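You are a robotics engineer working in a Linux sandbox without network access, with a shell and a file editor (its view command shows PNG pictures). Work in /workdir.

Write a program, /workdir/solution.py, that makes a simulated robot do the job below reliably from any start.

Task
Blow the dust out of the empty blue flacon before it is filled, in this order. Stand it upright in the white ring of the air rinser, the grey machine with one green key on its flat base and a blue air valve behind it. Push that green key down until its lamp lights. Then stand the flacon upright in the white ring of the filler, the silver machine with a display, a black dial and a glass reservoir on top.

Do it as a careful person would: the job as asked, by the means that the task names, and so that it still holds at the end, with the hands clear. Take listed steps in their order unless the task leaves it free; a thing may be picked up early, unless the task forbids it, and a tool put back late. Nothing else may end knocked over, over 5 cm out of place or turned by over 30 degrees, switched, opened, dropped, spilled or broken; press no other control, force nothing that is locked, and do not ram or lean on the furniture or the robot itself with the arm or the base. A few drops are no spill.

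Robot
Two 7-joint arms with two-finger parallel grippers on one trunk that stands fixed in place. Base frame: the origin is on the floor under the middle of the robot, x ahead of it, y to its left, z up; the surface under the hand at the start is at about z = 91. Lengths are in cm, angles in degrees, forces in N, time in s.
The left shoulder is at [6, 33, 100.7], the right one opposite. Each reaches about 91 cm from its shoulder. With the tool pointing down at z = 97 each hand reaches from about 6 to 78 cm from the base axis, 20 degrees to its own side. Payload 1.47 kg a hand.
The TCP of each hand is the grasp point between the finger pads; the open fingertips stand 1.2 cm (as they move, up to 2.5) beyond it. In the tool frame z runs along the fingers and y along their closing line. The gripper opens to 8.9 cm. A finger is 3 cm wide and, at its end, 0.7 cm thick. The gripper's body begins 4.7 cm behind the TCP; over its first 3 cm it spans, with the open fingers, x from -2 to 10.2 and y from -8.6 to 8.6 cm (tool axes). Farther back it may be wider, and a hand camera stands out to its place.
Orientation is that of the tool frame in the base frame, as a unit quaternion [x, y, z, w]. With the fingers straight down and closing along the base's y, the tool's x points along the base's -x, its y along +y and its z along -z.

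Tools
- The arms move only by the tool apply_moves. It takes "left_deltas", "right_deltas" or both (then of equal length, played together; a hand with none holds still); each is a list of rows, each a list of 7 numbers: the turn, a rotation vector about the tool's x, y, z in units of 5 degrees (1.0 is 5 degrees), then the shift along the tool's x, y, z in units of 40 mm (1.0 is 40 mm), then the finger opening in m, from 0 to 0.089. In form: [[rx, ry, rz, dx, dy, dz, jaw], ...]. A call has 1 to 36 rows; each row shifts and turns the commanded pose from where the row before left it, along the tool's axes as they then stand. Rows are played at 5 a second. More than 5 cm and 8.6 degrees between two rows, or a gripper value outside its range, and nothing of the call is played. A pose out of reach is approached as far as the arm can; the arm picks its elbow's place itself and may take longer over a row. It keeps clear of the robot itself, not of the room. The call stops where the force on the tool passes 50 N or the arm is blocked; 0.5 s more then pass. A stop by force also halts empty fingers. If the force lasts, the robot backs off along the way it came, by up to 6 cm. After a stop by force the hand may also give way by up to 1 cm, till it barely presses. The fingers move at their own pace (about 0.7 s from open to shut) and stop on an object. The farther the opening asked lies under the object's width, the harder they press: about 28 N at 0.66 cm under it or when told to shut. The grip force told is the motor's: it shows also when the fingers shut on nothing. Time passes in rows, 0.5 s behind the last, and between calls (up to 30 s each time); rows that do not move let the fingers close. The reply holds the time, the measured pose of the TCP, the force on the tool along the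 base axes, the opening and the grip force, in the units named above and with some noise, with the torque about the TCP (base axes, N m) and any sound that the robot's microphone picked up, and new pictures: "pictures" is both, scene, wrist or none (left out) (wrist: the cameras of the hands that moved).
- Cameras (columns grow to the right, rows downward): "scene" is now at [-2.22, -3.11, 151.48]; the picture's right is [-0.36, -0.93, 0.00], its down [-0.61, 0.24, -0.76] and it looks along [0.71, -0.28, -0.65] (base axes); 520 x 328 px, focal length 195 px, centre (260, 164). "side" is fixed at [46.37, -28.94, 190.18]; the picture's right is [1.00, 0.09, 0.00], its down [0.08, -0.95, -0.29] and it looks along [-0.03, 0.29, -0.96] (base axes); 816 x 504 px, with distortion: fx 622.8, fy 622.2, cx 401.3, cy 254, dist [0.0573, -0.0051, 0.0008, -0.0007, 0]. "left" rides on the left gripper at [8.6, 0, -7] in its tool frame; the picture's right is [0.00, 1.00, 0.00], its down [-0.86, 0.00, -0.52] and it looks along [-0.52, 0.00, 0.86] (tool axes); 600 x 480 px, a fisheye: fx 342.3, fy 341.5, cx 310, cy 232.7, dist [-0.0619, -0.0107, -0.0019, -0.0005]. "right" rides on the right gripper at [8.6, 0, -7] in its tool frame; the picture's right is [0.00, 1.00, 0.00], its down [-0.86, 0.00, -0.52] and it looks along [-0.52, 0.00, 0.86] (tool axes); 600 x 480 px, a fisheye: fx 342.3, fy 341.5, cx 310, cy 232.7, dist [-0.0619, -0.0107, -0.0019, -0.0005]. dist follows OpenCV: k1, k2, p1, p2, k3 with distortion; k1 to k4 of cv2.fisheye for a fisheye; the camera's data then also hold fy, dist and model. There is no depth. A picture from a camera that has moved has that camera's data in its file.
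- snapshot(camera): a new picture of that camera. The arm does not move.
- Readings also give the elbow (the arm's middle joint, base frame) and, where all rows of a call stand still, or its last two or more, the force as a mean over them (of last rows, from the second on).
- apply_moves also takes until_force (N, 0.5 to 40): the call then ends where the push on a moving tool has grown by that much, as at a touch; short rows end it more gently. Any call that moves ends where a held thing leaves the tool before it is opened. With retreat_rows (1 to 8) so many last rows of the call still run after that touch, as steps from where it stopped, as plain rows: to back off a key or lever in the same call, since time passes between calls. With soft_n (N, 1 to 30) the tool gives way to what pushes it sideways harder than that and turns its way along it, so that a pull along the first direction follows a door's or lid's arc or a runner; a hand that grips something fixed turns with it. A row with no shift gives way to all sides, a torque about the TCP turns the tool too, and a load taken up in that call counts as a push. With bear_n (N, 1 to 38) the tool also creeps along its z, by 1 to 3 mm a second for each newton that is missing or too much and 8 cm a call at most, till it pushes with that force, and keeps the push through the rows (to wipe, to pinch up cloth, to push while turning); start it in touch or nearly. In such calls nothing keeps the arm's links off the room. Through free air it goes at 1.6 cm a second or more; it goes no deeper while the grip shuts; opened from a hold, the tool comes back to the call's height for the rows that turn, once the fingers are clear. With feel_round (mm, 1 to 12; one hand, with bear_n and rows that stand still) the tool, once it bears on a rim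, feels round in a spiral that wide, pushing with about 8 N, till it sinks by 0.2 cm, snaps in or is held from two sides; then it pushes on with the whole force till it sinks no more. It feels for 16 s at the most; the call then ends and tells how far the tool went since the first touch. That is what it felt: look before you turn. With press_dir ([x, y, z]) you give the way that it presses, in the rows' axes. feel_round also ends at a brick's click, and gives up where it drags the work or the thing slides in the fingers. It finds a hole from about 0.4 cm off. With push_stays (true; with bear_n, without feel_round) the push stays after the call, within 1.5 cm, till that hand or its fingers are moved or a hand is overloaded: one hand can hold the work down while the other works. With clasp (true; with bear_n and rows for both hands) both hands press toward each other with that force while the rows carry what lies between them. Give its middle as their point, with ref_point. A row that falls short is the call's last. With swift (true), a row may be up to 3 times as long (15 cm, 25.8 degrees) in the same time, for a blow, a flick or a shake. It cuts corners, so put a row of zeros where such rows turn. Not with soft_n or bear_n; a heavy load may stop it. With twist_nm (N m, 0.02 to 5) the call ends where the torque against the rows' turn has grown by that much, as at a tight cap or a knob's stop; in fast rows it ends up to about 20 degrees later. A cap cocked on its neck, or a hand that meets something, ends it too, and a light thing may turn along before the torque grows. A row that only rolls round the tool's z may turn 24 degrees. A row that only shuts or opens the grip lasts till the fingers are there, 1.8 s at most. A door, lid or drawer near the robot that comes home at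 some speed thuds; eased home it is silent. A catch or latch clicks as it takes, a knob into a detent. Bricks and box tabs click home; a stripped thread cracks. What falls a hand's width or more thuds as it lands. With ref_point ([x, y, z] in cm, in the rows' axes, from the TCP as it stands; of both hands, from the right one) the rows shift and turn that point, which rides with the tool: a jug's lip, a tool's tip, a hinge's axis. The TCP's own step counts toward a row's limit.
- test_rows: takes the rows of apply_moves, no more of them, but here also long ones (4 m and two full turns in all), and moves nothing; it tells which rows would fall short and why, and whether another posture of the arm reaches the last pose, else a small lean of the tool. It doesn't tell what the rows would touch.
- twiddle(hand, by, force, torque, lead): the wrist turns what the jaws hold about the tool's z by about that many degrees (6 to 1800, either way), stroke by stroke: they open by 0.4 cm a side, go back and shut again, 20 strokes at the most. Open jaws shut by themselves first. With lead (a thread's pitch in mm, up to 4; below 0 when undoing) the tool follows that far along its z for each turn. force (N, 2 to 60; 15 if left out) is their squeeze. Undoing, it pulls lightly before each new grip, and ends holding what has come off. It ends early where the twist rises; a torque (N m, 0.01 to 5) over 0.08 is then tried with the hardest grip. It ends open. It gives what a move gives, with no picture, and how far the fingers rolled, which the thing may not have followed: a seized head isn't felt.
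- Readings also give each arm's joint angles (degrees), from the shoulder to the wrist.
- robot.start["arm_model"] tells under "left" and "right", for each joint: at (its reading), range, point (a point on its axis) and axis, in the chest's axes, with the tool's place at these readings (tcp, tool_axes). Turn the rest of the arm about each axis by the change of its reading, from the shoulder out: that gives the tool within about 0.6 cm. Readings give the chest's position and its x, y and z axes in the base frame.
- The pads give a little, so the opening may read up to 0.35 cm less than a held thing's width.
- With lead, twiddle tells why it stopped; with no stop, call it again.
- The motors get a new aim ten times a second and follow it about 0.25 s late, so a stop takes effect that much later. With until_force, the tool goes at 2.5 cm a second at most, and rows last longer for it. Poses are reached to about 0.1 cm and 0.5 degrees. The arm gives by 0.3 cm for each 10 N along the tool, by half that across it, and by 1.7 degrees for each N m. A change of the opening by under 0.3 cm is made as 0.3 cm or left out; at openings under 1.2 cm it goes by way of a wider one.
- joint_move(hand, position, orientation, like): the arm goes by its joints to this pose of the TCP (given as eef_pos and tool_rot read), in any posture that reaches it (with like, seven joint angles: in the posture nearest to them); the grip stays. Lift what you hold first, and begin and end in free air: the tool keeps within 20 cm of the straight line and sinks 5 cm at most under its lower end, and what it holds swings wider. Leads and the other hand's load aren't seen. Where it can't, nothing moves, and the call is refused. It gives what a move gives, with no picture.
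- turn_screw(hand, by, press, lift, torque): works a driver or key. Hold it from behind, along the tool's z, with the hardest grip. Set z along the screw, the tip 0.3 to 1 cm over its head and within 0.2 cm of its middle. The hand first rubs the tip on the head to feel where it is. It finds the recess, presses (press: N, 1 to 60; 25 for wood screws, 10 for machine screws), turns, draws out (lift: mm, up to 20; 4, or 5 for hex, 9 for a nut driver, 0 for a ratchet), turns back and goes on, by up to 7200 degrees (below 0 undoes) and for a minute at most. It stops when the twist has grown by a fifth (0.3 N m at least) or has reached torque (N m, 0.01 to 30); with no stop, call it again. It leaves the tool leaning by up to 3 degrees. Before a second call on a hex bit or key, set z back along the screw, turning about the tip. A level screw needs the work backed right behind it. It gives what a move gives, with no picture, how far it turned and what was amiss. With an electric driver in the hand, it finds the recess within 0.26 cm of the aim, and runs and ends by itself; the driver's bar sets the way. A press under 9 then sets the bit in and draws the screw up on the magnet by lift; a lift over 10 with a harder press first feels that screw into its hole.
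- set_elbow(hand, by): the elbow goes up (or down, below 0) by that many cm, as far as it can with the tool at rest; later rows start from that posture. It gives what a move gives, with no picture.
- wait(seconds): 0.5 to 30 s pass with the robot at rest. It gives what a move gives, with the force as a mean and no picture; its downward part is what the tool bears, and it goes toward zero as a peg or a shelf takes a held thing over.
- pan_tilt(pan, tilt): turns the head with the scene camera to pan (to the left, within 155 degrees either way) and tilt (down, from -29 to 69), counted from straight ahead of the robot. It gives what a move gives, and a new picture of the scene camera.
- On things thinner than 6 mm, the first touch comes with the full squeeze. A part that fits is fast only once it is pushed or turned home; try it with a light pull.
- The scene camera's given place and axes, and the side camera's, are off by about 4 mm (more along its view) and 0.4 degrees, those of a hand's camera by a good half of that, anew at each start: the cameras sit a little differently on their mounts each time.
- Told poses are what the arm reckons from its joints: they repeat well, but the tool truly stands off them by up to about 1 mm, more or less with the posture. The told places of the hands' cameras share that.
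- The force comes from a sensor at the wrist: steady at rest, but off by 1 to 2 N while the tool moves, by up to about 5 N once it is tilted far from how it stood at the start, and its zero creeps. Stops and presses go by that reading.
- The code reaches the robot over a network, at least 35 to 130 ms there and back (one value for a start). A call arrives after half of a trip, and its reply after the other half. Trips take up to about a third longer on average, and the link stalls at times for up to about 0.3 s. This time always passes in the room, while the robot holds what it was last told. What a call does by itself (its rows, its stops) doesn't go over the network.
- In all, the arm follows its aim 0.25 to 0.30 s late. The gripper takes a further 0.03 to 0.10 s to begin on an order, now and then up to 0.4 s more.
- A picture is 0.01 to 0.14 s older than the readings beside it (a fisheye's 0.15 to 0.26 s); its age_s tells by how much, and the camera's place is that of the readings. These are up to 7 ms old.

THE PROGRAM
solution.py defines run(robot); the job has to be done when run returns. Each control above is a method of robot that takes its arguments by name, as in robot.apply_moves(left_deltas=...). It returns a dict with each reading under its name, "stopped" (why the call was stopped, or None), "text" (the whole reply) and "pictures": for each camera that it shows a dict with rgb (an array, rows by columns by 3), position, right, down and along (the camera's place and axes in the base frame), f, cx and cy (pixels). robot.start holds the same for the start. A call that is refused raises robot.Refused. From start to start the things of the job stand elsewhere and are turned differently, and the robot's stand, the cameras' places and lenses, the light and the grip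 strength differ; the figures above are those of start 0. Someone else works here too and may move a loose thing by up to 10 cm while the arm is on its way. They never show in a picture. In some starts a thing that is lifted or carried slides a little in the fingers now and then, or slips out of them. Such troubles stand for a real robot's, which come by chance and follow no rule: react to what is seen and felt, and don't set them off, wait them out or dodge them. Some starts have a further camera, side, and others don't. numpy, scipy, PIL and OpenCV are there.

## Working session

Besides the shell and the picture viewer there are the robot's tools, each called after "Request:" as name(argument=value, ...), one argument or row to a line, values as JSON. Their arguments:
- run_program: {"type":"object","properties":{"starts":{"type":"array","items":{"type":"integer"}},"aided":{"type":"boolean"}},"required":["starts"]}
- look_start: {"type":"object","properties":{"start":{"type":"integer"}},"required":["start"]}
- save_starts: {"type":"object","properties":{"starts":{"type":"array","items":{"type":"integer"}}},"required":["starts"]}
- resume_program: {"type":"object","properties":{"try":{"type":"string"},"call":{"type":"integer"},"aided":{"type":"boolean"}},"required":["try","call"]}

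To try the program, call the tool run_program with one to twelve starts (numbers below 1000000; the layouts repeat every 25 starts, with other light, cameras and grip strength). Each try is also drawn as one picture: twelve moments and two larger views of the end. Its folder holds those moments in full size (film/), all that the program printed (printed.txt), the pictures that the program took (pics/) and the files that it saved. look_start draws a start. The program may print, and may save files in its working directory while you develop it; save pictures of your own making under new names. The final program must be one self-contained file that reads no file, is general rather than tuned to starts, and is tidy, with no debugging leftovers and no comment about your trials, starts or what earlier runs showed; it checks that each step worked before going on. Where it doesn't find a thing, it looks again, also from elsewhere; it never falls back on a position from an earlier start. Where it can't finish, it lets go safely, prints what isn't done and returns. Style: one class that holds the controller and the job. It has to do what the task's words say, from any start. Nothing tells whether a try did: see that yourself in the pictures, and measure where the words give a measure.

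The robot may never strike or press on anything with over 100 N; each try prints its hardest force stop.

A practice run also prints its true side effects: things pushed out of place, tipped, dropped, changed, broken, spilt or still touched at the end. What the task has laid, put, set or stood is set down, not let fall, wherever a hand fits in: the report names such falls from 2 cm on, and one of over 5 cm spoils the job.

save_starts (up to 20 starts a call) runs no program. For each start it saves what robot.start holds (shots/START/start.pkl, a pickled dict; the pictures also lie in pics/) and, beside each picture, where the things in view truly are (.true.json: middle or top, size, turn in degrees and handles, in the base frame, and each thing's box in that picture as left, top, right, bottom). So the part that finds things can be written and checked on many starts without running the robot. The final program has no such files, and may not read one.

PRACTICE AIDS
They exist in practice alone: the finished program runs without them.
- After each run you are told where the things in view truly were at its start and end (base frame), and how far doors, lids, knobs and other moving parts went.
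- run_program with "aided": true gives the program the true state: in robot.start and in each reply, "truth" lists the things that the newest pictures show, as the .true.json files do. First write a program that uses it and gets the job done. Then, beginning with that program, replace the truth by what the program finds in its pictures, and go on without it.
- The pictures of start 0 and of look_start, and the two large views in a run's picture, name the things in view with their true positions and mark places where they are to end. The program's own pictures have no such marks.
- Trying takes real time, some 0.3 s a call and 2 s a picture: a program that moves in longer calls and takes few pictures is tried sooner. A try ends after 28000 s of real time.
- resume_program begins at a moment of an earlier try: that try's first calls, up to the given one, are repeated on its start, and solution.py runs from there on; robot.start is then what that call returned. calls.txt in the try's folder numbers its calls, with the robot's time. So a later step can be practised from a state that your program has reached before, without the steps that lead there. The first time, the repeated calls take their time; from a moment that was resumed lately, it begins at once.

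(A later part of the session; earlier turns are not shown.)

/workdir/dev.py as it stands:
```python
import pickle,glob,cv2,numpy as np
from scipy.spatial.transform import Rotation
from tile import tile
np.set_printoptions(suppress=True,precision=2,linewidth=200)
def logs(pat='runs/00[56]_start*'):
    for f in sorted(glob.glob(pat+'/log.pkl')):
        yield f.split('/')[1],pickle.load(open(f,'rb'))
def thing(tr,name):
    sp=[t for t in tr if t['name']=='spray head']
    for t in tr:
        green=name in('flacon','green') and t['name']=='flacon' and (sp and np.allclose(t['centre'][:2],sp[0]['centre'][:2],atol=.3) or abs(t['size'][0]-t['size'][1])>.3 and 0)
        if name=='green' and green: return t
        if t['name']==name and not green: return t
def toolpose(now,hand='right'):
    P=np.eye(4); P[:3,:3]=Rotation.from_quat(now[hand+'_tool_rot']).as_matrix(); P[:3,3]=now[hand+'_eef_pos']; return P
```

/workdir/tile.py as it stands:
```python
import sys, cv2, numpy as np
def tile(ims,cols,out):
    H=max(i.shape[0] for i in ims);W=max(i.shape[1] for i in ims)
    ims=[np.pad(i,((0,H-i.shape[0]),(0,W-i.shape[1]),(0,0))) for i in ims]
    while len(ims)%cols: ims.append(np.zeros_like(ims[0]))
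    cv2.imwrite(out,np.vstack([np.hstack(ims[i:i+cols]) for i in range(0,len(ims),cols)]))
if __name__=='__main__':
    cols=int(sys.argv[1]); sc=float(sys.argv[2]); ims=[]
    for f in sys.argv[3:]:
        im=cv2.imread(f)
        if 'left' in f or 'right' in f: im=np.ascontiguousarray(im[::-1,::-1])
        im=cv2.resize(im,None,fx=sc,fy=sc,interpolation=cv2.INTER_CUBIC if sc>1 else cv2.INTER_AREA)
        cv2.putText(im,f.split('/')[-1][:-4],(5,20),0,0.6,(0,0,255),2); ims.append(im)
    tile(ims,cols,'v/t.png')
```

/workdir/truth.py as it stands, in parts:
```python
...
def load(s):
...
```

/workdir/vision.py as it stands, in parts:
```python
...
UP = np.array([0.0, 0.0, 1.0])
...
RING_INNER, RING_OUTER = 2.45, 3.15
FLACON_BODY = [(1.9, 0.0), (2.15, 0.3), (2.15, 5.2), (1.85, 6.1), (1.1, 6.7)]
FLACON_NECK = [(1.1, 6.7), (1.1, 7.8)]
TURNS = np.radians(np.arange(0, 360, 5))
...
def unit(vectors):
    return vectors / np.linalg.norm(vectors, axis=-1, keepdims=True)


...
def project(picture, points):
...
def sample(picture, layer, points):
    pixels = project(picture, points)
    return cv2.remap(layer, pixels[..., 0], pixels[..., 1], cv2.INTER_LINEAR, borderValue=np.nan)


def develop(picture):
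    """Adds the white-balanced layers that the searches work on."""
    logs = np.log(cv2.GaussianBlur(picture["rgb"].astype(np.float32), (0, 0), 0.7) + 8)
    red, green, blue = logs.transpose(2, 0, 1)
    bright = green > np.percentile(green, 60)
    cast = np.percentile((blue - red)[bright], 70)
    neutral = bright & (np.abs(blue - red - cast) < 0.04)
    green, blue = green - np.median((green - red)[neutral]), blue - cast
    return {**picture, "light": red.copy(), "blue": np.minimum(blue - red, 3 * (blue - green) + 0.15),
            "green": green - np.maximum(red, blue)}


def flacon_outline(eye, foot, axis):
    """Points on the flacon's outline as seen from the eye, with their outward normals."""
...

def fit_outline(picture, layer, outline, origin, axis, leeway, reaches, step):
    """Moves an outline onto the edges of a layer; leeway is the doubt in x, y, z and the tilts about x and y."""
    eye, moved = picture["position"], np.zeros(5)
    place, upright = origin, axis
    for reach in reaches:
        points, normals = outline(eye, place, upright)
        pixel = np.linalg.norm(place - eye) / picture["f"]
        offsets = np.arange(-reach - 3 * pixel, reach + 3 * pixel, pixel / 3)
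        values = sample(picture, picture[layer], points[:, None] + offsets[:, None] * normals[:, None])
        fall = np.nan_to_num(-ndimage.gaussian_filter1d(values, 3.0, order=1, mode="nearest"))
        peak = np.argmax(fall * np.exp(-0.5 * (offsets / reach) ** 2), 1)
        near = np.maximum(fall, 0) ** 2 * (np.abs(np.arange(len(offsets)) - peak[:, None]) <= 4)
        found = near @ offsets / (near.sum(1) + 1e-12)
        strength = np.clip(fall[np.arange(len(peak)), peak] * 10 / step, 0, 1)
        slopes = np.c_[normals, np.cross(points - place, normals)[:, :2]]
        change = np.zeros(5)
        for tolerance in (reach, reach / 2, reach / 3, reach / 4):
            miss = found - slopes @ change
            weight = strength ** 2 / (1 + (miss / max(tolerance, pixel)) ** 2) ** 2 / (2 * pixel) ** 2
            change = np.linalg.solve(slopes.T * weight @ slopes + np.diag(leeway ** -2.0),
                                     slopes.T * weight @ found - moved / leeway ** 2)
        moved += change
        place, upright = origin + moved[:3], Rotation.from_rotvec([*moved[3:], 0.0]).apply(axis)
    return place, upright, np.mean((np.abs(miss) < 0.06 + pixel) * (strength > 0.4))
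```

View /workdir/v/t.png

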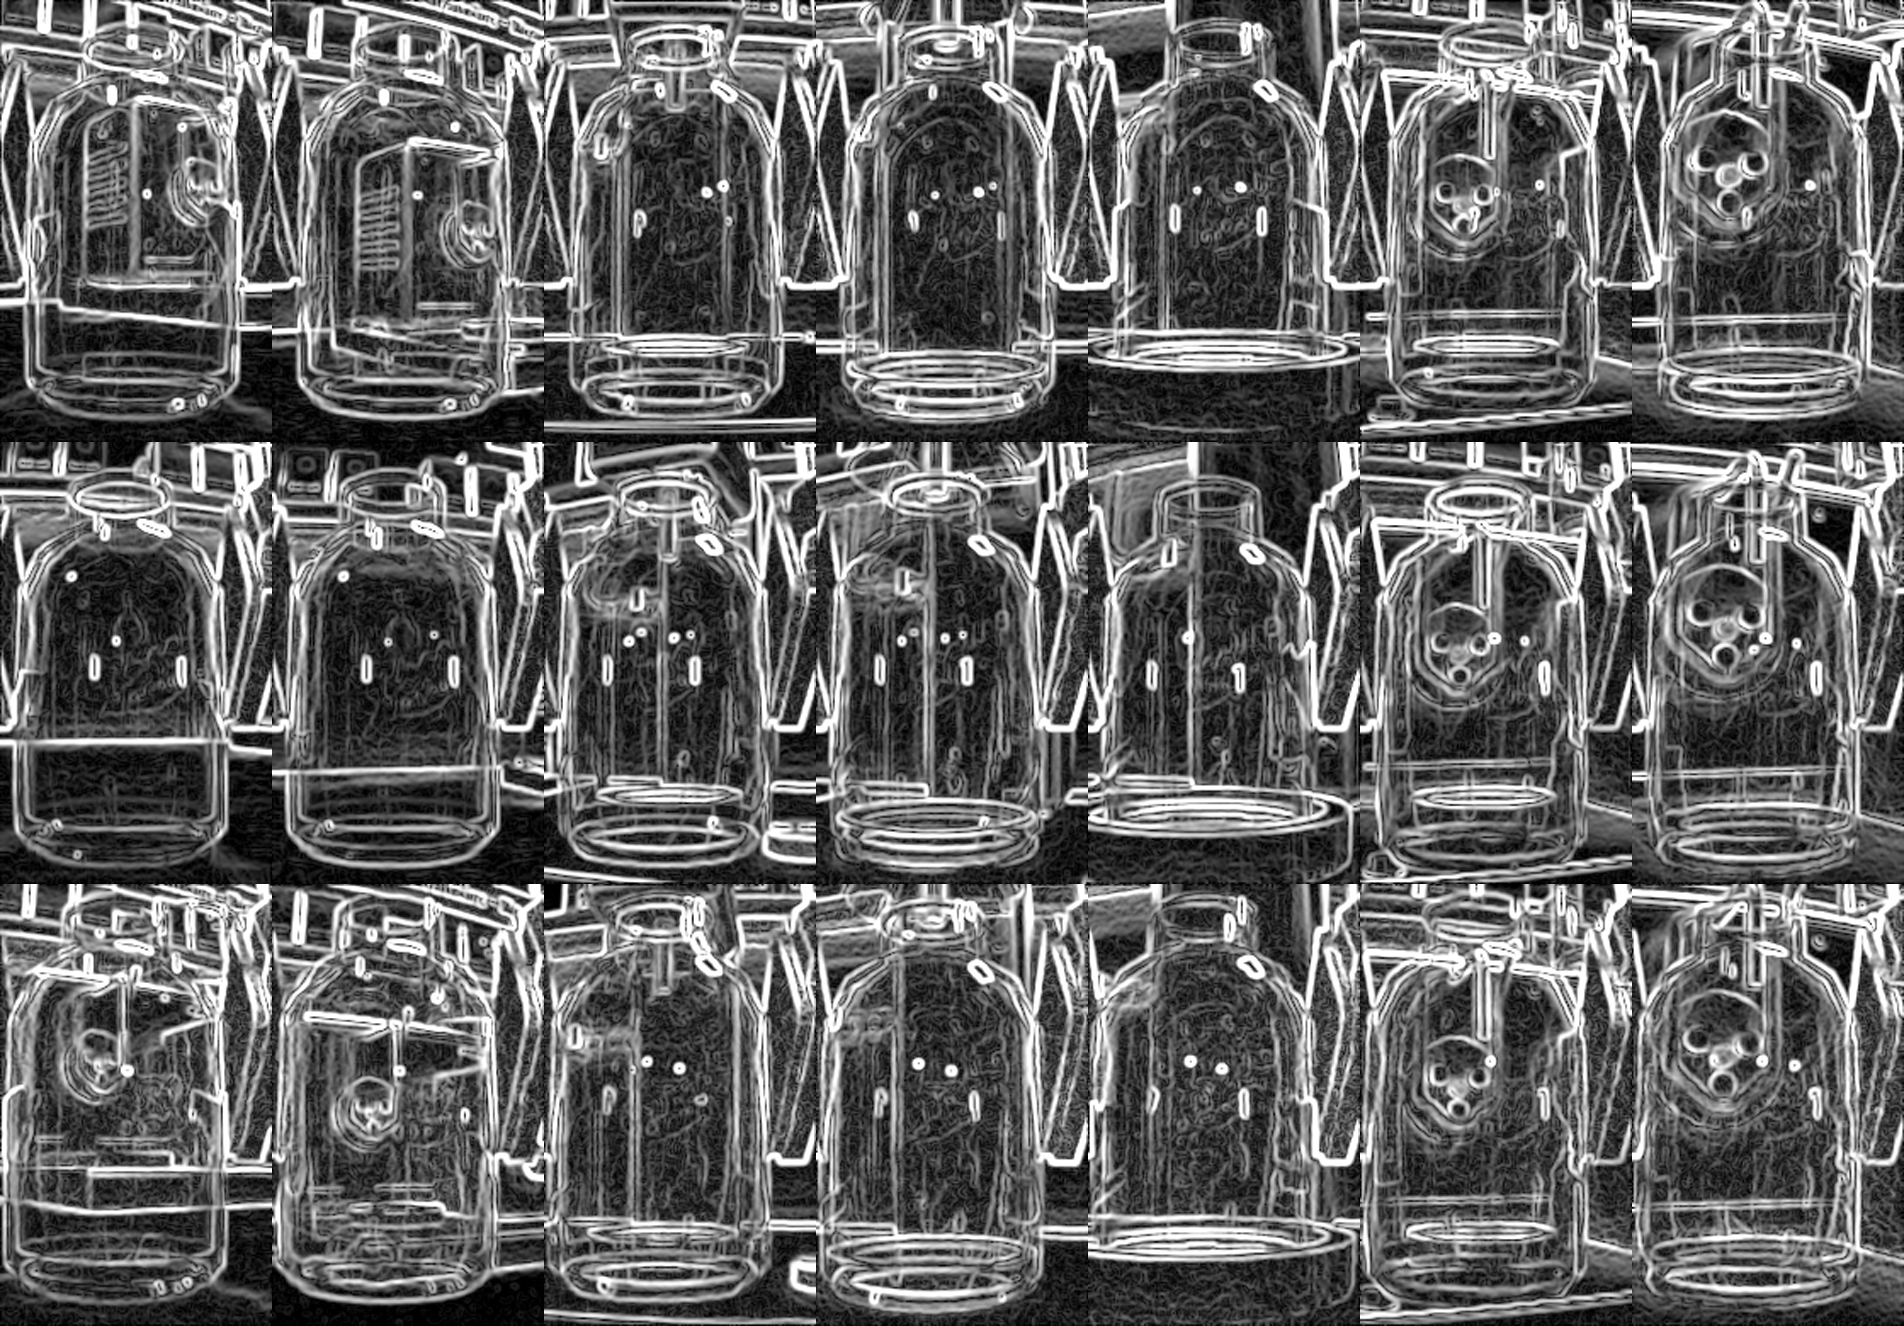

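```bash
cd /workdir && python - <<'E'
s=open('vision.py').read()
i=s.index('def fit_outline')
s=s[:i]+'''def flacon_edges(picture, points, pixel):
    """How much each place on lines across the outline, from inside out, looks like the flacon's edge."""
    light = ndimage.gaussian_filter1d(sample(picture, picture["logs"], points), 1.5, 1, order=1, mode="nearest")
    edge = 3 * np.sqrt(ndimage.uniform_filter1d(np.mean(light ** 2, 2), 1, 0))
    blue = -ndimage.gaussian_filter1d(sample(picture, picture["blue"], points), 6.0, 1, order=1, mode="nearest")
    blue = np.roll(np.maximum(3 * blue, 0), int(round(3 * P['shift'] / pixel)), 1)
    return (1-P['wb']) * edge / (edge + P['e0']) + P['wb'] * blue / (blue + P['b0'])


def ring_edges(picture, points, pixel):
    fall = -ndimage.gaussian_filter1d(sample(picture, picture["light"], points), 1.5, 1, order=1, mode="nearest")
    return 3 * fall / (3 * np.abs(fall) + P['r0'])

P=dict(shift=0.1,wb=0.4,e0=0.03,b0=0.02,r0=0.1)

def fit_outline(pictures, outline, edges, origin, axis, leeway):
    """Moves an outline onto the edges in the pictures.

    The leeway is the doubt in x, y and z, in the tilts about x and y, and in how swollen the outline looks.
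    """
    random, moved = np.random.default_rng(0), np.zeros(6)
    place, upright = origin, axis
    for spread in (1.0, 0.3):
        views = []
        for picture in pictures:
            points, normals = outline(picture["position"], place, upright)
            pixel = np.linalg.norm(place - picture["position"]) / picture["f"]
            count = int(3 * (2 * spread * leeway[:3].max() + 0.3) / pixel)
            offsets = np.arange(-count, count + 1) * pixel / 3
            response = np.nan_to_num(edges(picture, points[:, None] + offsets[:, None] * normals[:, None], pixel))
            slopes = np.c_[normals, np.cross(points - place, normals)[:, :2], np.ones(len(points))]
            views.append((response, slopes.T * 3 / pixel, count))
        change, root = np.zeros(6), np.diag(spread * leeway)
        for blur in (4.0, 3.0, 2.0, 1.0, 0.6, 0.3, 0.3, 0.3):
            trials, score = change + random.standard_normal((600, 6)) @ root.T, 0.0
            for response, slopes, count in views:
                soft = ndimage.gaussian_filter1d(response, 3 * blur * spread)
                columns = np.clip(trials @ slopes + count + 0.5, 0, 2 * count).astype(int)
                score = score + soft[np.arange(len(soft)), columns].mean(1) / len(views)
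            best = trials[np.argsort(0.002 * np.sum(((moved + trials) / leeway) ** 2, 1) - score)[:50]]
            change, root = best.mean(0), np.linalg.cholesky(1.5 * np.cov(best.T) + 1e-12 * np.eye(6))
        moved += change
        place, upright = origin + moved[:3], Rotation.from_rotvec([*moved[3:5], 0.0]).apply(axis)
    return place, upright, score.max(), moved[5]
'''
s=s.replace('''    logs = np.log(cv2.GaussianBlur(picture["rgb"].astype(np.float32), (0, 0), 0.7) + 8)''','''    logs = np.log(cv2.GaussianBlur(picture["rgb"].astype(np.float32), (0, 0), 0.7) + 12)''')
s=s.replace('return {**picture, "light"','return {**picture, "logs": logs, "light"')
s=s.replace("borderValue=np.nan","borderValue=[np.nan] * 3")
open('vision.py','w').write(s)
E
cat > t2.py <<'E'
from dev import *
from vision import *
import vision,time,sys
rng=np.random.default_rng(1)
data=[]
for run,L in logs():
    for i,(tag,cam,p,now,tr) in enumerate(L):
        if cam!='right' or tag not in('around','gripped','lifted','carried','front','over'): continue
        f=thing(tr,'flacon')
        if f is None or f['tilt']>0: continue
        Pz=toolpose(now); h=np.arctan2(Pz[1,2],Pz[0,2]); R=Rotation.from_euler('z',h).as_matrix()
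        c=np.array(f['centre'])-3.9*UP
        if np.linalg.norm(((c-Pz[:3,3])@R)[:2]-[1.2,0])>.6: continue
        if i>20 and tag in('around','gripped'): continue
        data.append((run,tag,develop(p),c,R))
def test(verbose=False):
    res={}
    for run,tag,p,c,R in data:
        o,a,q,sw=fit_outline([p],flacon_outline,flacon_edges,c+rng.normal(0,.25,3),UP,np.array([.5,.5,.5,.06,.06,1e-3]))
        r=[*(o-c)@R,*np.degrees(a@R)[:2],q,sw]; res.setdefault(run,[]).append(r)
        if verbose: print(run,'%-8s'%tag,np.array(r))
    d=np.concatenate([np.array(r)-np.median(r,0) for r in res.values() if len(r)>3])
    print('rms',np.sqrt((d**2).mean(0)).round(3),'max',np.abs(d).max(0),'mean',np.mean([np.median(r,0) for r in res.values()],0))
    return res
if __name__=='__main__':
    t=time.time(); res=test(); print((time.time()-t)/len(data),len(data))
    for k,r in res.items(): print(k,np.array(r)[:,0],np.array(r)[:,2],sep='\n   ')
E
python t2.py
```

```text
rms [0.35 0.06 0.21 1.87 0.64 0.02 0.  ] max [0.9  0.19 0.49 4.9  2.32 0.07 0.  ] mean [ 0.01  0.04  0.04  0.5  -0.16  0.64  0.  ]
0.03625904752853069 47
005_start0
   [ 1.03  0.38  0.16  0.02 -0.04  0.58  0.04  0.2   0.13  0.01]
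   [ 0.29  0.23 -0.19 -0.14 -0.12 -0.35 -0.13 -0.25 -0.21 -0.21]
006_start1
   [ 0.85  1.07  0.   -0.02]
   [ 0.47  0.47  0.04 -0.01]
006_start2
   [-0.24]
   [0.16]
006_start4
   [ 0.55  0.58 -0.29 -0.4  -0.48 -0.29 -0.56 -0.34]
   [ 0.39  0.38 -0.02 -0.1  -0.09 -0.31 -0.15 -0.22]
006_start5
   [0.01 0.33 0.17 0.13 0.12 0.13 0.42 0.26 0.26 0.07]
   [-0.39  0.12 -0.26 -0.36 -0.33 -0.3  -0.48 -0.33 -0.38 -0.34]
006_start6
   [-0.2   0.76 -0.07  0.31  0.17 -0.31 -0.38]
   [ 0.06  0.56  0.07 -0.06  0.52  0.1   0.04]
006_start7
   [ 0.46 -0.08  0.01 -0.35 -0.4   0.08  0.39]
   [0.19 0.38 0.39 0.38 0.41 0.33 0.78]
```

```bash
cd /workdir && cat > t3.py <<'E'
from t2 import *
from scipy import optimize
# joint fit per run: one bias for all held pictures (pictures moved into the flacon's heading frame)
def local(p,c,R):
    return {**p,'position':(p['position']-c)@R,**{k:p[k]@R for k in('right','down','along')}}
runs={}
for run,tag,p,c,R in data: runs.setdefault(run,[]).append((tag,local(p,c,R)))
P['wb']=0.2
bias={}
for run,ps in runs.items():
    if len(ps)<4: continue
    o,a,q,sw=fit_outline([p for t,p in ps],flacon_outline,flacon_edges,np.zeros(3),UP,np.array([.3,.3,.3,1e-4,1e-4,1e-3]))
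    print(run,o,q); bias[run]=o
pickle.dump(bias,open('bias.pkl','wb'))
ims=[]
for run,k in [('005_start0',1),('005_start0',2),('005_start0',7),('006_start1',1),('006_start4',1),('006_start6',4),('006_start7',6),('006_start5',4)]:
    tag,p=runs[run][k]
    pts,n=flacon_outline(p['position'],bias[run],UP); uv=project(p,pts)
    c=project(p,bias[run]+4*UP).astype(int); x0,y0=c[0]-75,c[1]-128
    im=(np.clip(p['rgb'][y0:y0+256,x0:x0+150,::-1]/255.,0,1)**.7*255).astype(np.uint8); im=cv2.resize(im,None,fx=3,fy=3,interpolation=cv2.INTER_CUBIC)
    for u,v in (uv-[x0,y0]+.5)*3-.5: cv2.circle(im,(int(round(u)),int(round(v))),1,(0,0,255),-1)
    ims.append(im[::-1,::-1])
tile(ims,4,'v/t.png')
E
python t3.py
```

```text
005_start0 [ 0.17 -0.13 -0.19] 0.65186834
006_start1 [0.05 0.1  0.01] 0.6251624
006_start4 [-0.35  0.18 -0.09] 0.63648367
006_start5 [ 0.23  0.12 -0.33] 0.6332019
006_start6 [-0.21 -0.1   0.1 ] 0.6214338
006_start7 [ 0.19 -0.13  0.31] 0.6197147
```

View /workdir/v/t.png

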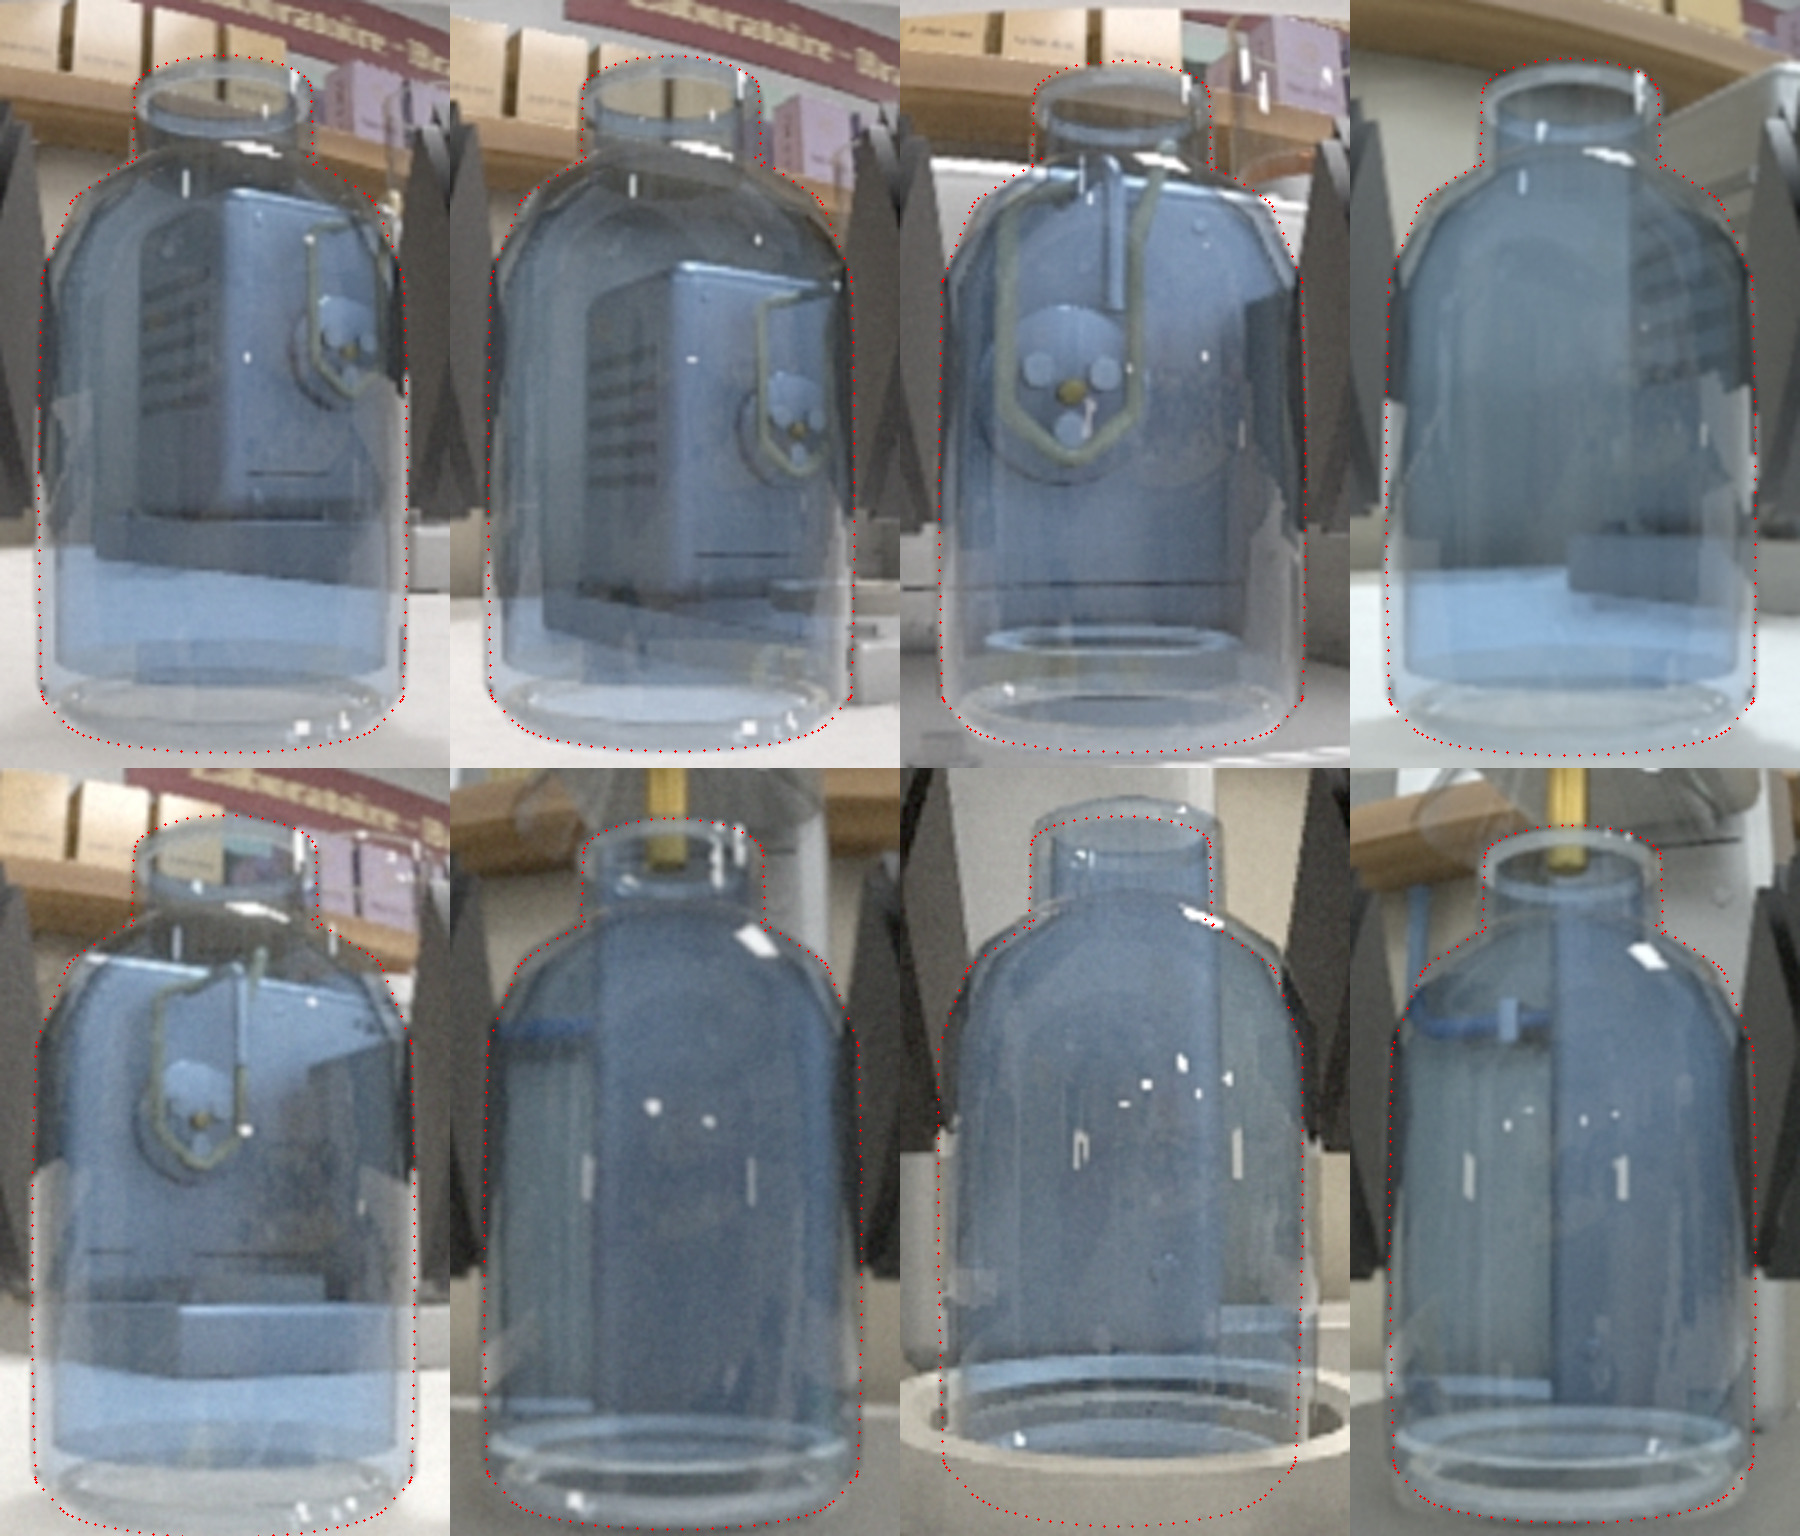

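```bash
cd /workdir && cat > t4.py <<'E'
from t2 import *
from scipy import optimize
def local(p,c,R):
    return {**p,'position':(p['position']-c)@R,**{k:p[k]@R for k in('right','down','along')}}
runs={}
for run,tag,p,c,R in data:
    if run[-1] in '0457' and not(run[-1]=='7' and len(runs.get(run,[]))>=6): runs.setdefault(run,[]).append((tag,local(p,c,R)))
bias=pickle.load(open('bias.pkl','rb'))
bias['006_start7']=np.array([-.3,-.22,.38])
for ps in runs.values():
    for t,p in ps:
        l=p['logs'].mean(2); p['gx']=cv2.Sobel(l,cv2.CV_32F,1,0)/8; p['gy']=cv2.Sobel(l,cv2.CV_32F,0,1)/8
def resp(p,o):
    pts,n=flacon_outline(p['position'],o,UP); a=project(p,pts[None]); b=project(p,pts[None]+.1*n); d=unit(b-a)
    g=np.abs(sample(p,p['gx'],pts[None])*d[...,0]+sample(p,p['gy'],pts[None])*d[...,1])
    return np.mean(g/(g+.02))
def setp(v):
    vision.FLACON_BODY[:]=[(v[0],0),(v[1],v[2]),(v[1],v[3]),(v[4],v[5]),(v[6],v[7])]; vision.FLACON_NECK[:]=[(v[6],v[7]),(v[6],7.8)]
v=np.array([1.9,2.15,.3,5.2,1.85,6.05,1.06,6.65])
for it in range(3):
    setp(v)
    for run,ps in runs.items():
        f=lambda o:-np.mean([resp(p,o) for t,p in ps])
        r=optimize.minimize(f,bias[run],method='Nelder-Mead',options=dict(initial_simplex=bias[run]+np.r_[np.zeros((1,3)),np.diag([.1,.04,.04])],xatol=.005,fatol=1e-4,maxfev=80)); bias[run]=r.x
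    def g(v):
        setp(v); return -np.mean([resp(p,bias[run]) for run,ps in runs.items() for t,p in ps[::2]])
    r=optimize.minimize(g,v,method='Nelder-Mead',options=dict(initial_simplex=v+np.r_[np.zeros((1,8)),np.eye(8)*.05],xatol=.005,fatol=1e-4,maxfev=250)); v=r.x
    print(v,r.fun,bias)
pickle.dump(bias,open('bias2.pkl','wb'))
E
python t4.py
```

```text
[1.9  2.15 0.31 5.2  1.85 6.05 1.09 6.66] -0.7133500576019287 {'005_start0': array([ 0.15, -0.13, -0.14]), '006_start1': array([0.05, 0.1 , 0.01]), '006_start4': array([-0.38,  0.18, -0.08]), '006_start5': array([ 0.18,  0.1 , -0.3 ]), '006_start6': array([-0.21, -0.1 ,  0.1 ]), '006_start7': array([-0.27, -0.23,  0.42])}
[1.85 2.17 0.33 5.17 1.84 6.06 1.12 6.66] -0.7202575206756592 {'005_start0': array([ 0.17, -0.13, -0.14]), '006_start1': array([0.05, 0.1 , 0.01]), '006_start4': array([-0.38,  0.18, -0.08]), '006_start5': array([ 0.18,  0.11, -0.31]), '006_start6': array([-0.21, -0.1 ,  0.1 ]), '006_start7': array([-0.22, -0.24,  0.4 ])}
[1.83 2.17 0.34 5.18 1.85 6.08 1.13 6.65] -0.7256525754928589 {'005_start0': array([ 0.17, -0.13, -0.16]), '006_start1': array([0.05, 0.1 , 0.01]), '006_start4': array([-0.36,  0.19, -0.1 ]), '006_start5': array([ 0.19,  0.12, -0.33]), '006_start6': array([-0.21, -0.1 ,  0.1 ]), '006_start7': array([-0.21, -0.22,  0.39])}
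```

```bash
cd /workdir && cat > t5.py <<'E'
from t2 import *
vision.FLACON_BODY[:]=[(1.85,0),(2.17,.34),(2.17,5.18),(1.85,6.08),(1.12,6.65)]; vision.FLACON_NECK[:]=[(1.12,6.65),(1.12,7.8)]
def local(p,c,R):
    return {**p,'position':(p['position']-c)@R,**{k:p[k]@R for k in('right','down','along')}}
runs={}
for run,tag,p,c,R in data:
    if run[-1] in '0457' and not(run[-1]=='7' and len(runs.get(run,[]))>=6): runs.setdefault(run,[]).append((tag,local(p,c,R)))
bias=pickle.load(open('bias2.pkl','rb'))
if __name__=='__main__':
    off=np.arange(-60,41)*.01; acc={}
    for run,ps in runs.items():
        for t,p in ps:
            pts,n=flacon_outline(p['position'],bias[run],UP); h=pts[:,2]-bias[run][2]
            X=pts[:,None]+off[:,None]*n[:,None]
            l=sample(p,p['logs'],X).mean(2); e=np.abs(ndimage.gaussian_filter1d(l,1.5,1,order=1))*3.5; e=e/(e+.02); b=sample(p,p['blue'],X); b=b-b[:,-8:].mean(1,keepdims=True)
            for name,m in dict(bottom=h<.25,low=(h>.5)&(h<2.2),up=(h>2.6)&(h<5),sh=(h>5.3)&(h<6.6),neck=(h>6.8)&(h<7.6),top=h>7.75).items():
                acc.setdefault(name,[]).append((np.nanmean(e[m],0),np.nanmean(b[m],0),m.sum()))
    print('      ',(off[::4]*100).astype(int))
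    for k,v in acc.items():
        print('%-6s'%k,(100*np.nanmean([x[0] for x in v],0))[::4].astype(int),v[0][2]); print('   blu',(100*np.nanmean([x[1] for x in v],0))[::4].astype(int))
E
python t5.py
```

```text
       [-60 -56 -52 -48 -44 -40 -36 -32 -28 -24 -20 -16 -12  -8  -4   0   4   8  12  16  20  24  28  32  36  40]
bottom [33 57 55 52 50 50 54 62 65 59 48 44 47 57 66 71 65 54 43 38 36 38 38 38 38 19] 35
   blu [18 17 16 16 15 15 14 13 12 12 12 13 12 12 10  7  4  1  0  0  0  0  0  0  0  0]
low    [14 31 33 36 39 41 46 49 52 60 70 65 57 55 59 71 70 56 35 25 25 24 23 24 24  9] 22
   blu [34 33 33 32 31 30 28 26 23 21 18 16 14 11  8  5  2  1  0  0  0  0  0  0  0  0]
up     [20 43 43 44 46 51 59 66 67 68 75 73 68 71 77 77 63 55 45 41 43 46 48 49 50 26] 32
   blu [39 39 38 38 37 35 33 30 27 24 20 17 14 10  6  2  0  0  0  0  0  0  0  0  0  0]
sh     [19 41 45 50 56 60 62 61 62 68 69 64 63 64 70 73 67 58 49 47 46 46 45 45 45 23] 30
   blu [54 54 53 52 51 50 47 44 40 35 31 27 24 20 16 11  7  4  1  0  0  0  0  0  0  0]
neck   [24 49 52 52 54 56 56 59 59 60 69 67 54 57 62 70 71 58 40 35 36 35 35 36 36 18] 10
   blu [47 47 47 48 48 49 49 48 46 43 40 36 33 28 23 17 11  6  2  0  0  0  0  0  0  0]
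top    [24 45 45 43 41 47 55 63 66 64 55 53 61 68 71 71 61 50 45 44 44 45 44 43 43 21] 24
   blu [25 24 24 24 24 25 26 28 29 30 30 30 29 25 19 12  7  3  1  0  0  0  0  0  0  0]
```

```bash
cd /workdir && python - <<'E'
s=open('vision.py').read()
i=s.index('def flacon_edges'); j=s.index('def ring_edges')
s=s[:i]+'''def flacon_edges(picture, points, pixel):
    """How much each place on lines across the outline, from inside out, looks like the flacon's outermost edge."""
    slope = ndimage.gaussian_filter1d(sample(picture, picture["light"], points), 1.5, 1, order=1)
    edge = 3 * np.abs(slope) / (3 * np.abs(slope) + P['e0'])
    blue = ndimage.gaussian_filter1d(sample(picture, picture["blue"], points), 3.0, 1)

    def out(values, by):
        return ndimage.shift(values, (0, -round(3 * by / pixel)), order=0, mode="nearest")

    quiet = (out(edge, 3 * pixel) + out(edge, 4.5 * pixel) + out(edge, 6 * pixel)) / 3
    tint = np.tanh((out(blue, -P['si']) - out(blue, P['so'])) / P['b0'])
    beyond = np.tanh((out(blue, P['so']) - out(blue, P['sb'])) / P['b0'])
    return edge - P['wq'] * quiet + P['wb'] * tint - P['wo'] * np.abs(beyond)


'''+s[j:]
s=s.replace("P=dict(shift=0.1,wb=0.4,e0=0.03,b0=0.02,r0=0.1)","P=dict(e0=0.02,b0=0.1,r0=0.1,wq=0.7,wb=0.3,wo=0.3,si=.15,so=.08,sb=.25)")
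s=s.replace("FLACON_BODY = [(1.9, 0.0), (2.15, 0.3), (2.15, 5.2), (1.85, 6.1), (1.1, 6.7)]","FLACON_BODY = [(1.85, 0.0), (2.17, 0.34), (2.17, 5.18), (1.85, 6.08), (1.12, 6.65)]").replace("[(1.1, 6.7), (1.1, 7.8)]","[(1.12, 6.65), (1.12, 7.8)]")
s=s.replace('"logs": logs, "light": red.copy()','"light": logs.mean(2), "red": red.copy()').replace('''sample(picture, picture["light"], points), 1.5, 1, order=1, mode="nearest")
    return 3 * fall''','''sample(picture, picture["red"], points), 1.5, 1, order=1, mode="nearest")
    return 3 * fall''')
open('vision.py','w').write(s)
E
cat > t6.py <<'E'
from t5 import *
def test2(**kw):
    old=dict(P); P.update(kw); rng=np.random.default_rng(1); E=[]
    for run,ps in runs.items():
        for t,p in ps:
          for k in range(2):
            o,a,q,sw=fit_outline([p],flacon_outline,flacon_edges,bias[run]+rng.normal(0,.25,3),Rotation.from_rotvec([0,rng.normal(0,.04),0]).apply(UP),np.array([.5,.4,.5,.02,.06,1e-3]))
            E.append([*(o-bias[run]),np.degrees(a[0]),q])
    E=np.array(E); print(kw,'mean',E.mean(0),'std',E.std(0),'max',np.abs(E).max(0)[:4],'qmin %.2f'%E[:,4].min()); P.update(old); return E
if __name__=='__main__':
    test2()
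    for kw in [dict(wq=.4),dict(wq=1),dict(wb=0,wo=0),dict(wb=.6,wo=.6),dict(wb=.6,wo=0),dict(wo=.6),dict(e0=.01),dict(e0=.04),dict(b0=.05),dict(b0=.2)]: test2(**kw)
E
python t6.py
```

```text
{} mean [-0.07 -0.   -0.02  0.59  0.66] std [0.09 0.03 0.04 0.99 0.04] max [0.26 0.06 0.12 3.75] qmin 0.58
{'wq': 0.4} mean [-0.06 -0.   -0.02  0.49  0.78] std [0.09 0.03 0.04 0.98 0.03] max [0.25 0.07 0.12 3.14] qmin 0.72
{'wq': 1} mean [-0.09 -0.   -0.02  0.68  0.54] std [0.09 0.03 0.04 1.07 0.04] max [0.25 0.06 0.11 3.63] qmin 0.45
{'wb': 0, 'wo': 0} mean [-0.09 -0.01 -0.02  1.09  0.49] std [0.09 0.03 0.04 0.98 0.03] max [0.25 0.06 0.14 3.45] qmin 0.43
{'wb': 0.6, 'wo': 0.6} mean [-0.06 -0.   -0.02  0.26  0.83] std [0.11 0.03 0.04 1.25 0.05] max [0.29 0.06 0.12 4.22] qmin 0.74
{'wb': 0.6, 'wo': 0} mean [-0.04 -0.01 -0.01  0.7   0.99] std [0.11 0.03 0.07 1.29 0.05] max [0.43 0.12 0.45 6.46] qmin 0.89
{'wo': 0.6} mean [-0.07 -0.   -0.03  0.32  0.58] std [0.1  0.03 0.04 1.25 0.04] max [0.26 0.06 0.13 3.85] qmin 0.50
{'e0': 0.01} mean [-0.07 -0.   -0.02  0.5   0.67] std [0.09 0.03 0.04 1.06 0.04] max [0.27 0.07 0.11 3.68] qmin 0.58
{'e0': 0.04} mean [-0.07 -0.   -0.02  0.61  0.62] std [0.09 0.03 0.04 0.93 0.04] max [0.24 0.07 0.13 2.67] qmin 0.54
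{'b0': 0.05} mean [-0.09 -0.   -0.02  0.61  0.65] std [0.1  0.03 0.04 1.16 0.04] max [0.28 0.06 0.12 3.74] qmin 0.56
{'b0': 0.2} mean [-0.07 -0.   -0.02  0.66  0.63] std [0.09 0.03 0.04 0.96 0.04] max [0.27 0.06 0.11 3.46] qmin 0.55
```

```bash
cd /workdir && sed -i "s/P=dict(e0=0.02,b0=0.1,r0=0.1,wq=0.7,wb=0.3,wo=0.3/P=dict(e0=0.03,b0=0.15,r0=0.1,wq=0.6,wb=0.3,wo=0.25/" vision.py && cat > t7.py <<'E'
from dev import *
from vision import *
import vision
bias=pickle.load(open('bias2.pkl','rb')); rng=np.random.default_rng(0)
for run,L in logs():
    T={}
    for l in L:
        for t in l[4]: T.setdefault(t['name'],t)
    print(run,bias.get(run))
    for tag,cam,p,now,tr in L:
        if cam!='right': continue
        Pz=toolpose(now); h=np.arctan2(Pz[1,2],Pz[0,2]); R=Rotation.from_euler('z',h).as_matrix()
        if tag.startswith('ring_'):
            c=np.array(T['air rinser nest' if 'rinser' in tag else 'filler nest']['top'])+[0,0,.8]
            o,a,q,sw=fit_outline([develop(p)],ring_outline,ring_edges,c+rng.normal(0,.2,3),UP,np.array([.5,.5,.5,1e-4,1e-4,.03]))
            print('  %-12s'%tag,(o-c)@R,'%.2f %.3f'%(q,sw))
        elif tag in('hover','check_rinser','check_filler') and run in bias:
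            f=thing(tr,'flacon')
            if f is None or f['tilt']>0: continue
            c=np.array(f['centre'])-3.9*UP
            o,a,q,sw=fit_outline([develop(p)],flacon_outline,flacon_edges,c+rng.normal(0,.3,3),UP,np.array([.7,.7,.7,1e-4,1e-4,1e-3]))
            print('  %-12s'%tag,(o-c)@R,'%.2f'%q)
E
python t7.py
```

```text
005_start0 [ 0.17 -0.13 -0.16]
  ring_rinser  [ 0.33 -0.06 -0.07] 0.62 0.058
  hover        [ 0.11 -0.11 -0.27] 0.71
  check_rinser [ 0.88 -0.   -0.19] 0.59
  ring_filler  [ 0.46 -0.1  -0.3 ] 0.64 0.060
  hover        [ 0.62 -0.09 -0.14] 0.60
  check_filler [ 0.78 -0.04 -0.31] 0.56
006_start1 [0.05 0.1  0.01]
  ring_rinser  [ 0.38  0.1  -0.02] 0.62 0.062
  hover        [-0.03  0.09  0.08] 0.70
  check_rinser [-0.08  0.06  0.05] 0.67
  ring_filler  [ 0.54  0.14 -0.11] 0.64 0.060
  hover        [-0.27  0.02  0.14] 0.69
  check_filler [0.13 0.12 0.11] 0.00
006_start2 None
  ring_rinser  [0.08 0.13 0.08] 0.64 0.058
  ring_filler  [ 0.11  0.25 -0.03] 0.64 0.060
006_start3 None
  ring_rinser  [ 0.57 -0.07 -0.33] 0.63 0.080
  ring_filler  [ 0.46 -0.05 -0.41] 0.61 0.055
006_start4 [-0.36  0.19 -0.1 ]
  ring_rinser  [ 0.09  0.18 -0.11] 0.60 0.087
  hover        [-0.21  0.11 -0.32] 0.65
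  check_rinser [ 0.25  0.23 -0.11] 0.54
  ring_filler  [ 0.15  0.25 -0.3 ] 0.61 0.070
  hover        [ 0.23  0.16 -0.14] 0.56
  check_filler [ 0.4   0.23 -0.28] 0.52
006_start5 [ 0.19  0.12 -0.33]
  ring_rinser  [ 0.71 -0.09 -0.74] 0.61 0.066
  hover        [-0.04  0.07 -0.25] 0.81
  check_rinser [ 0.71  0.15 -0.13] 0.62
  ring_filler  [ 0.63  0.07 -0.53] 0.60 0.066
  hover        [ 0.55  0.04 -0.3 ] 0.61
  check_filler [ 0.95  0.19 -0.41] 0.54
006_start6 [-0.21 -0.1   0.1 ]
  ring_rinser  [ 0.1  -0.15  0.04] 0.60 0.070
  hover        [-0.31 -0.16  0.14] 0.74
  check_rinser [ 0.39 -0.08  0.14] 0.53
  ring_filler  [ 0.11 -0.06  0.07] 0.62 0.069
  hover        [ 0.26 -0.04  0.17] 0.53
  check_filler [-0.28 -0.18  0.13] 0.64
006_start7 [-0.21 -0.22  0.39]
  ring_rinser  [ 0.16 -0.27  0.19] 0.63 0.056
  hover        [-0.37 -0.31  0.5 ] 0.74
  check_rinser [ 0.31 -0.37  0.46] 0.57
  ring_filler  [ 0.18 -0.26  0.26] 0.62 0.052
  hover        [ 0.27 -0.35  0.41] 0.64
006_start8 None
  ring_rinser  [-0.05 -0.1   0.03] 0.65 0.068
  ring_filler  [-0.06 -0.11 -0.13] 0.64 0.056
```

```bash
cd /workdir && cat > m1.py <<'E'
from dev import *
from vision import *
ims=[]
for run,L in logs():
    p=develop(L[0][2]); im=p['rgb'][:,:,::-1].copy()
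    im[p['blue']>.25]=(255,0,255); im[p['green']>.15]=(0,255,255); im[p['green']>.4]=(0,0,255)
    ims.append(im[::-1,::-1][100:])
tile(ims,3,'v/t.png')
E
python m1.py
```

```text
(no output)
```

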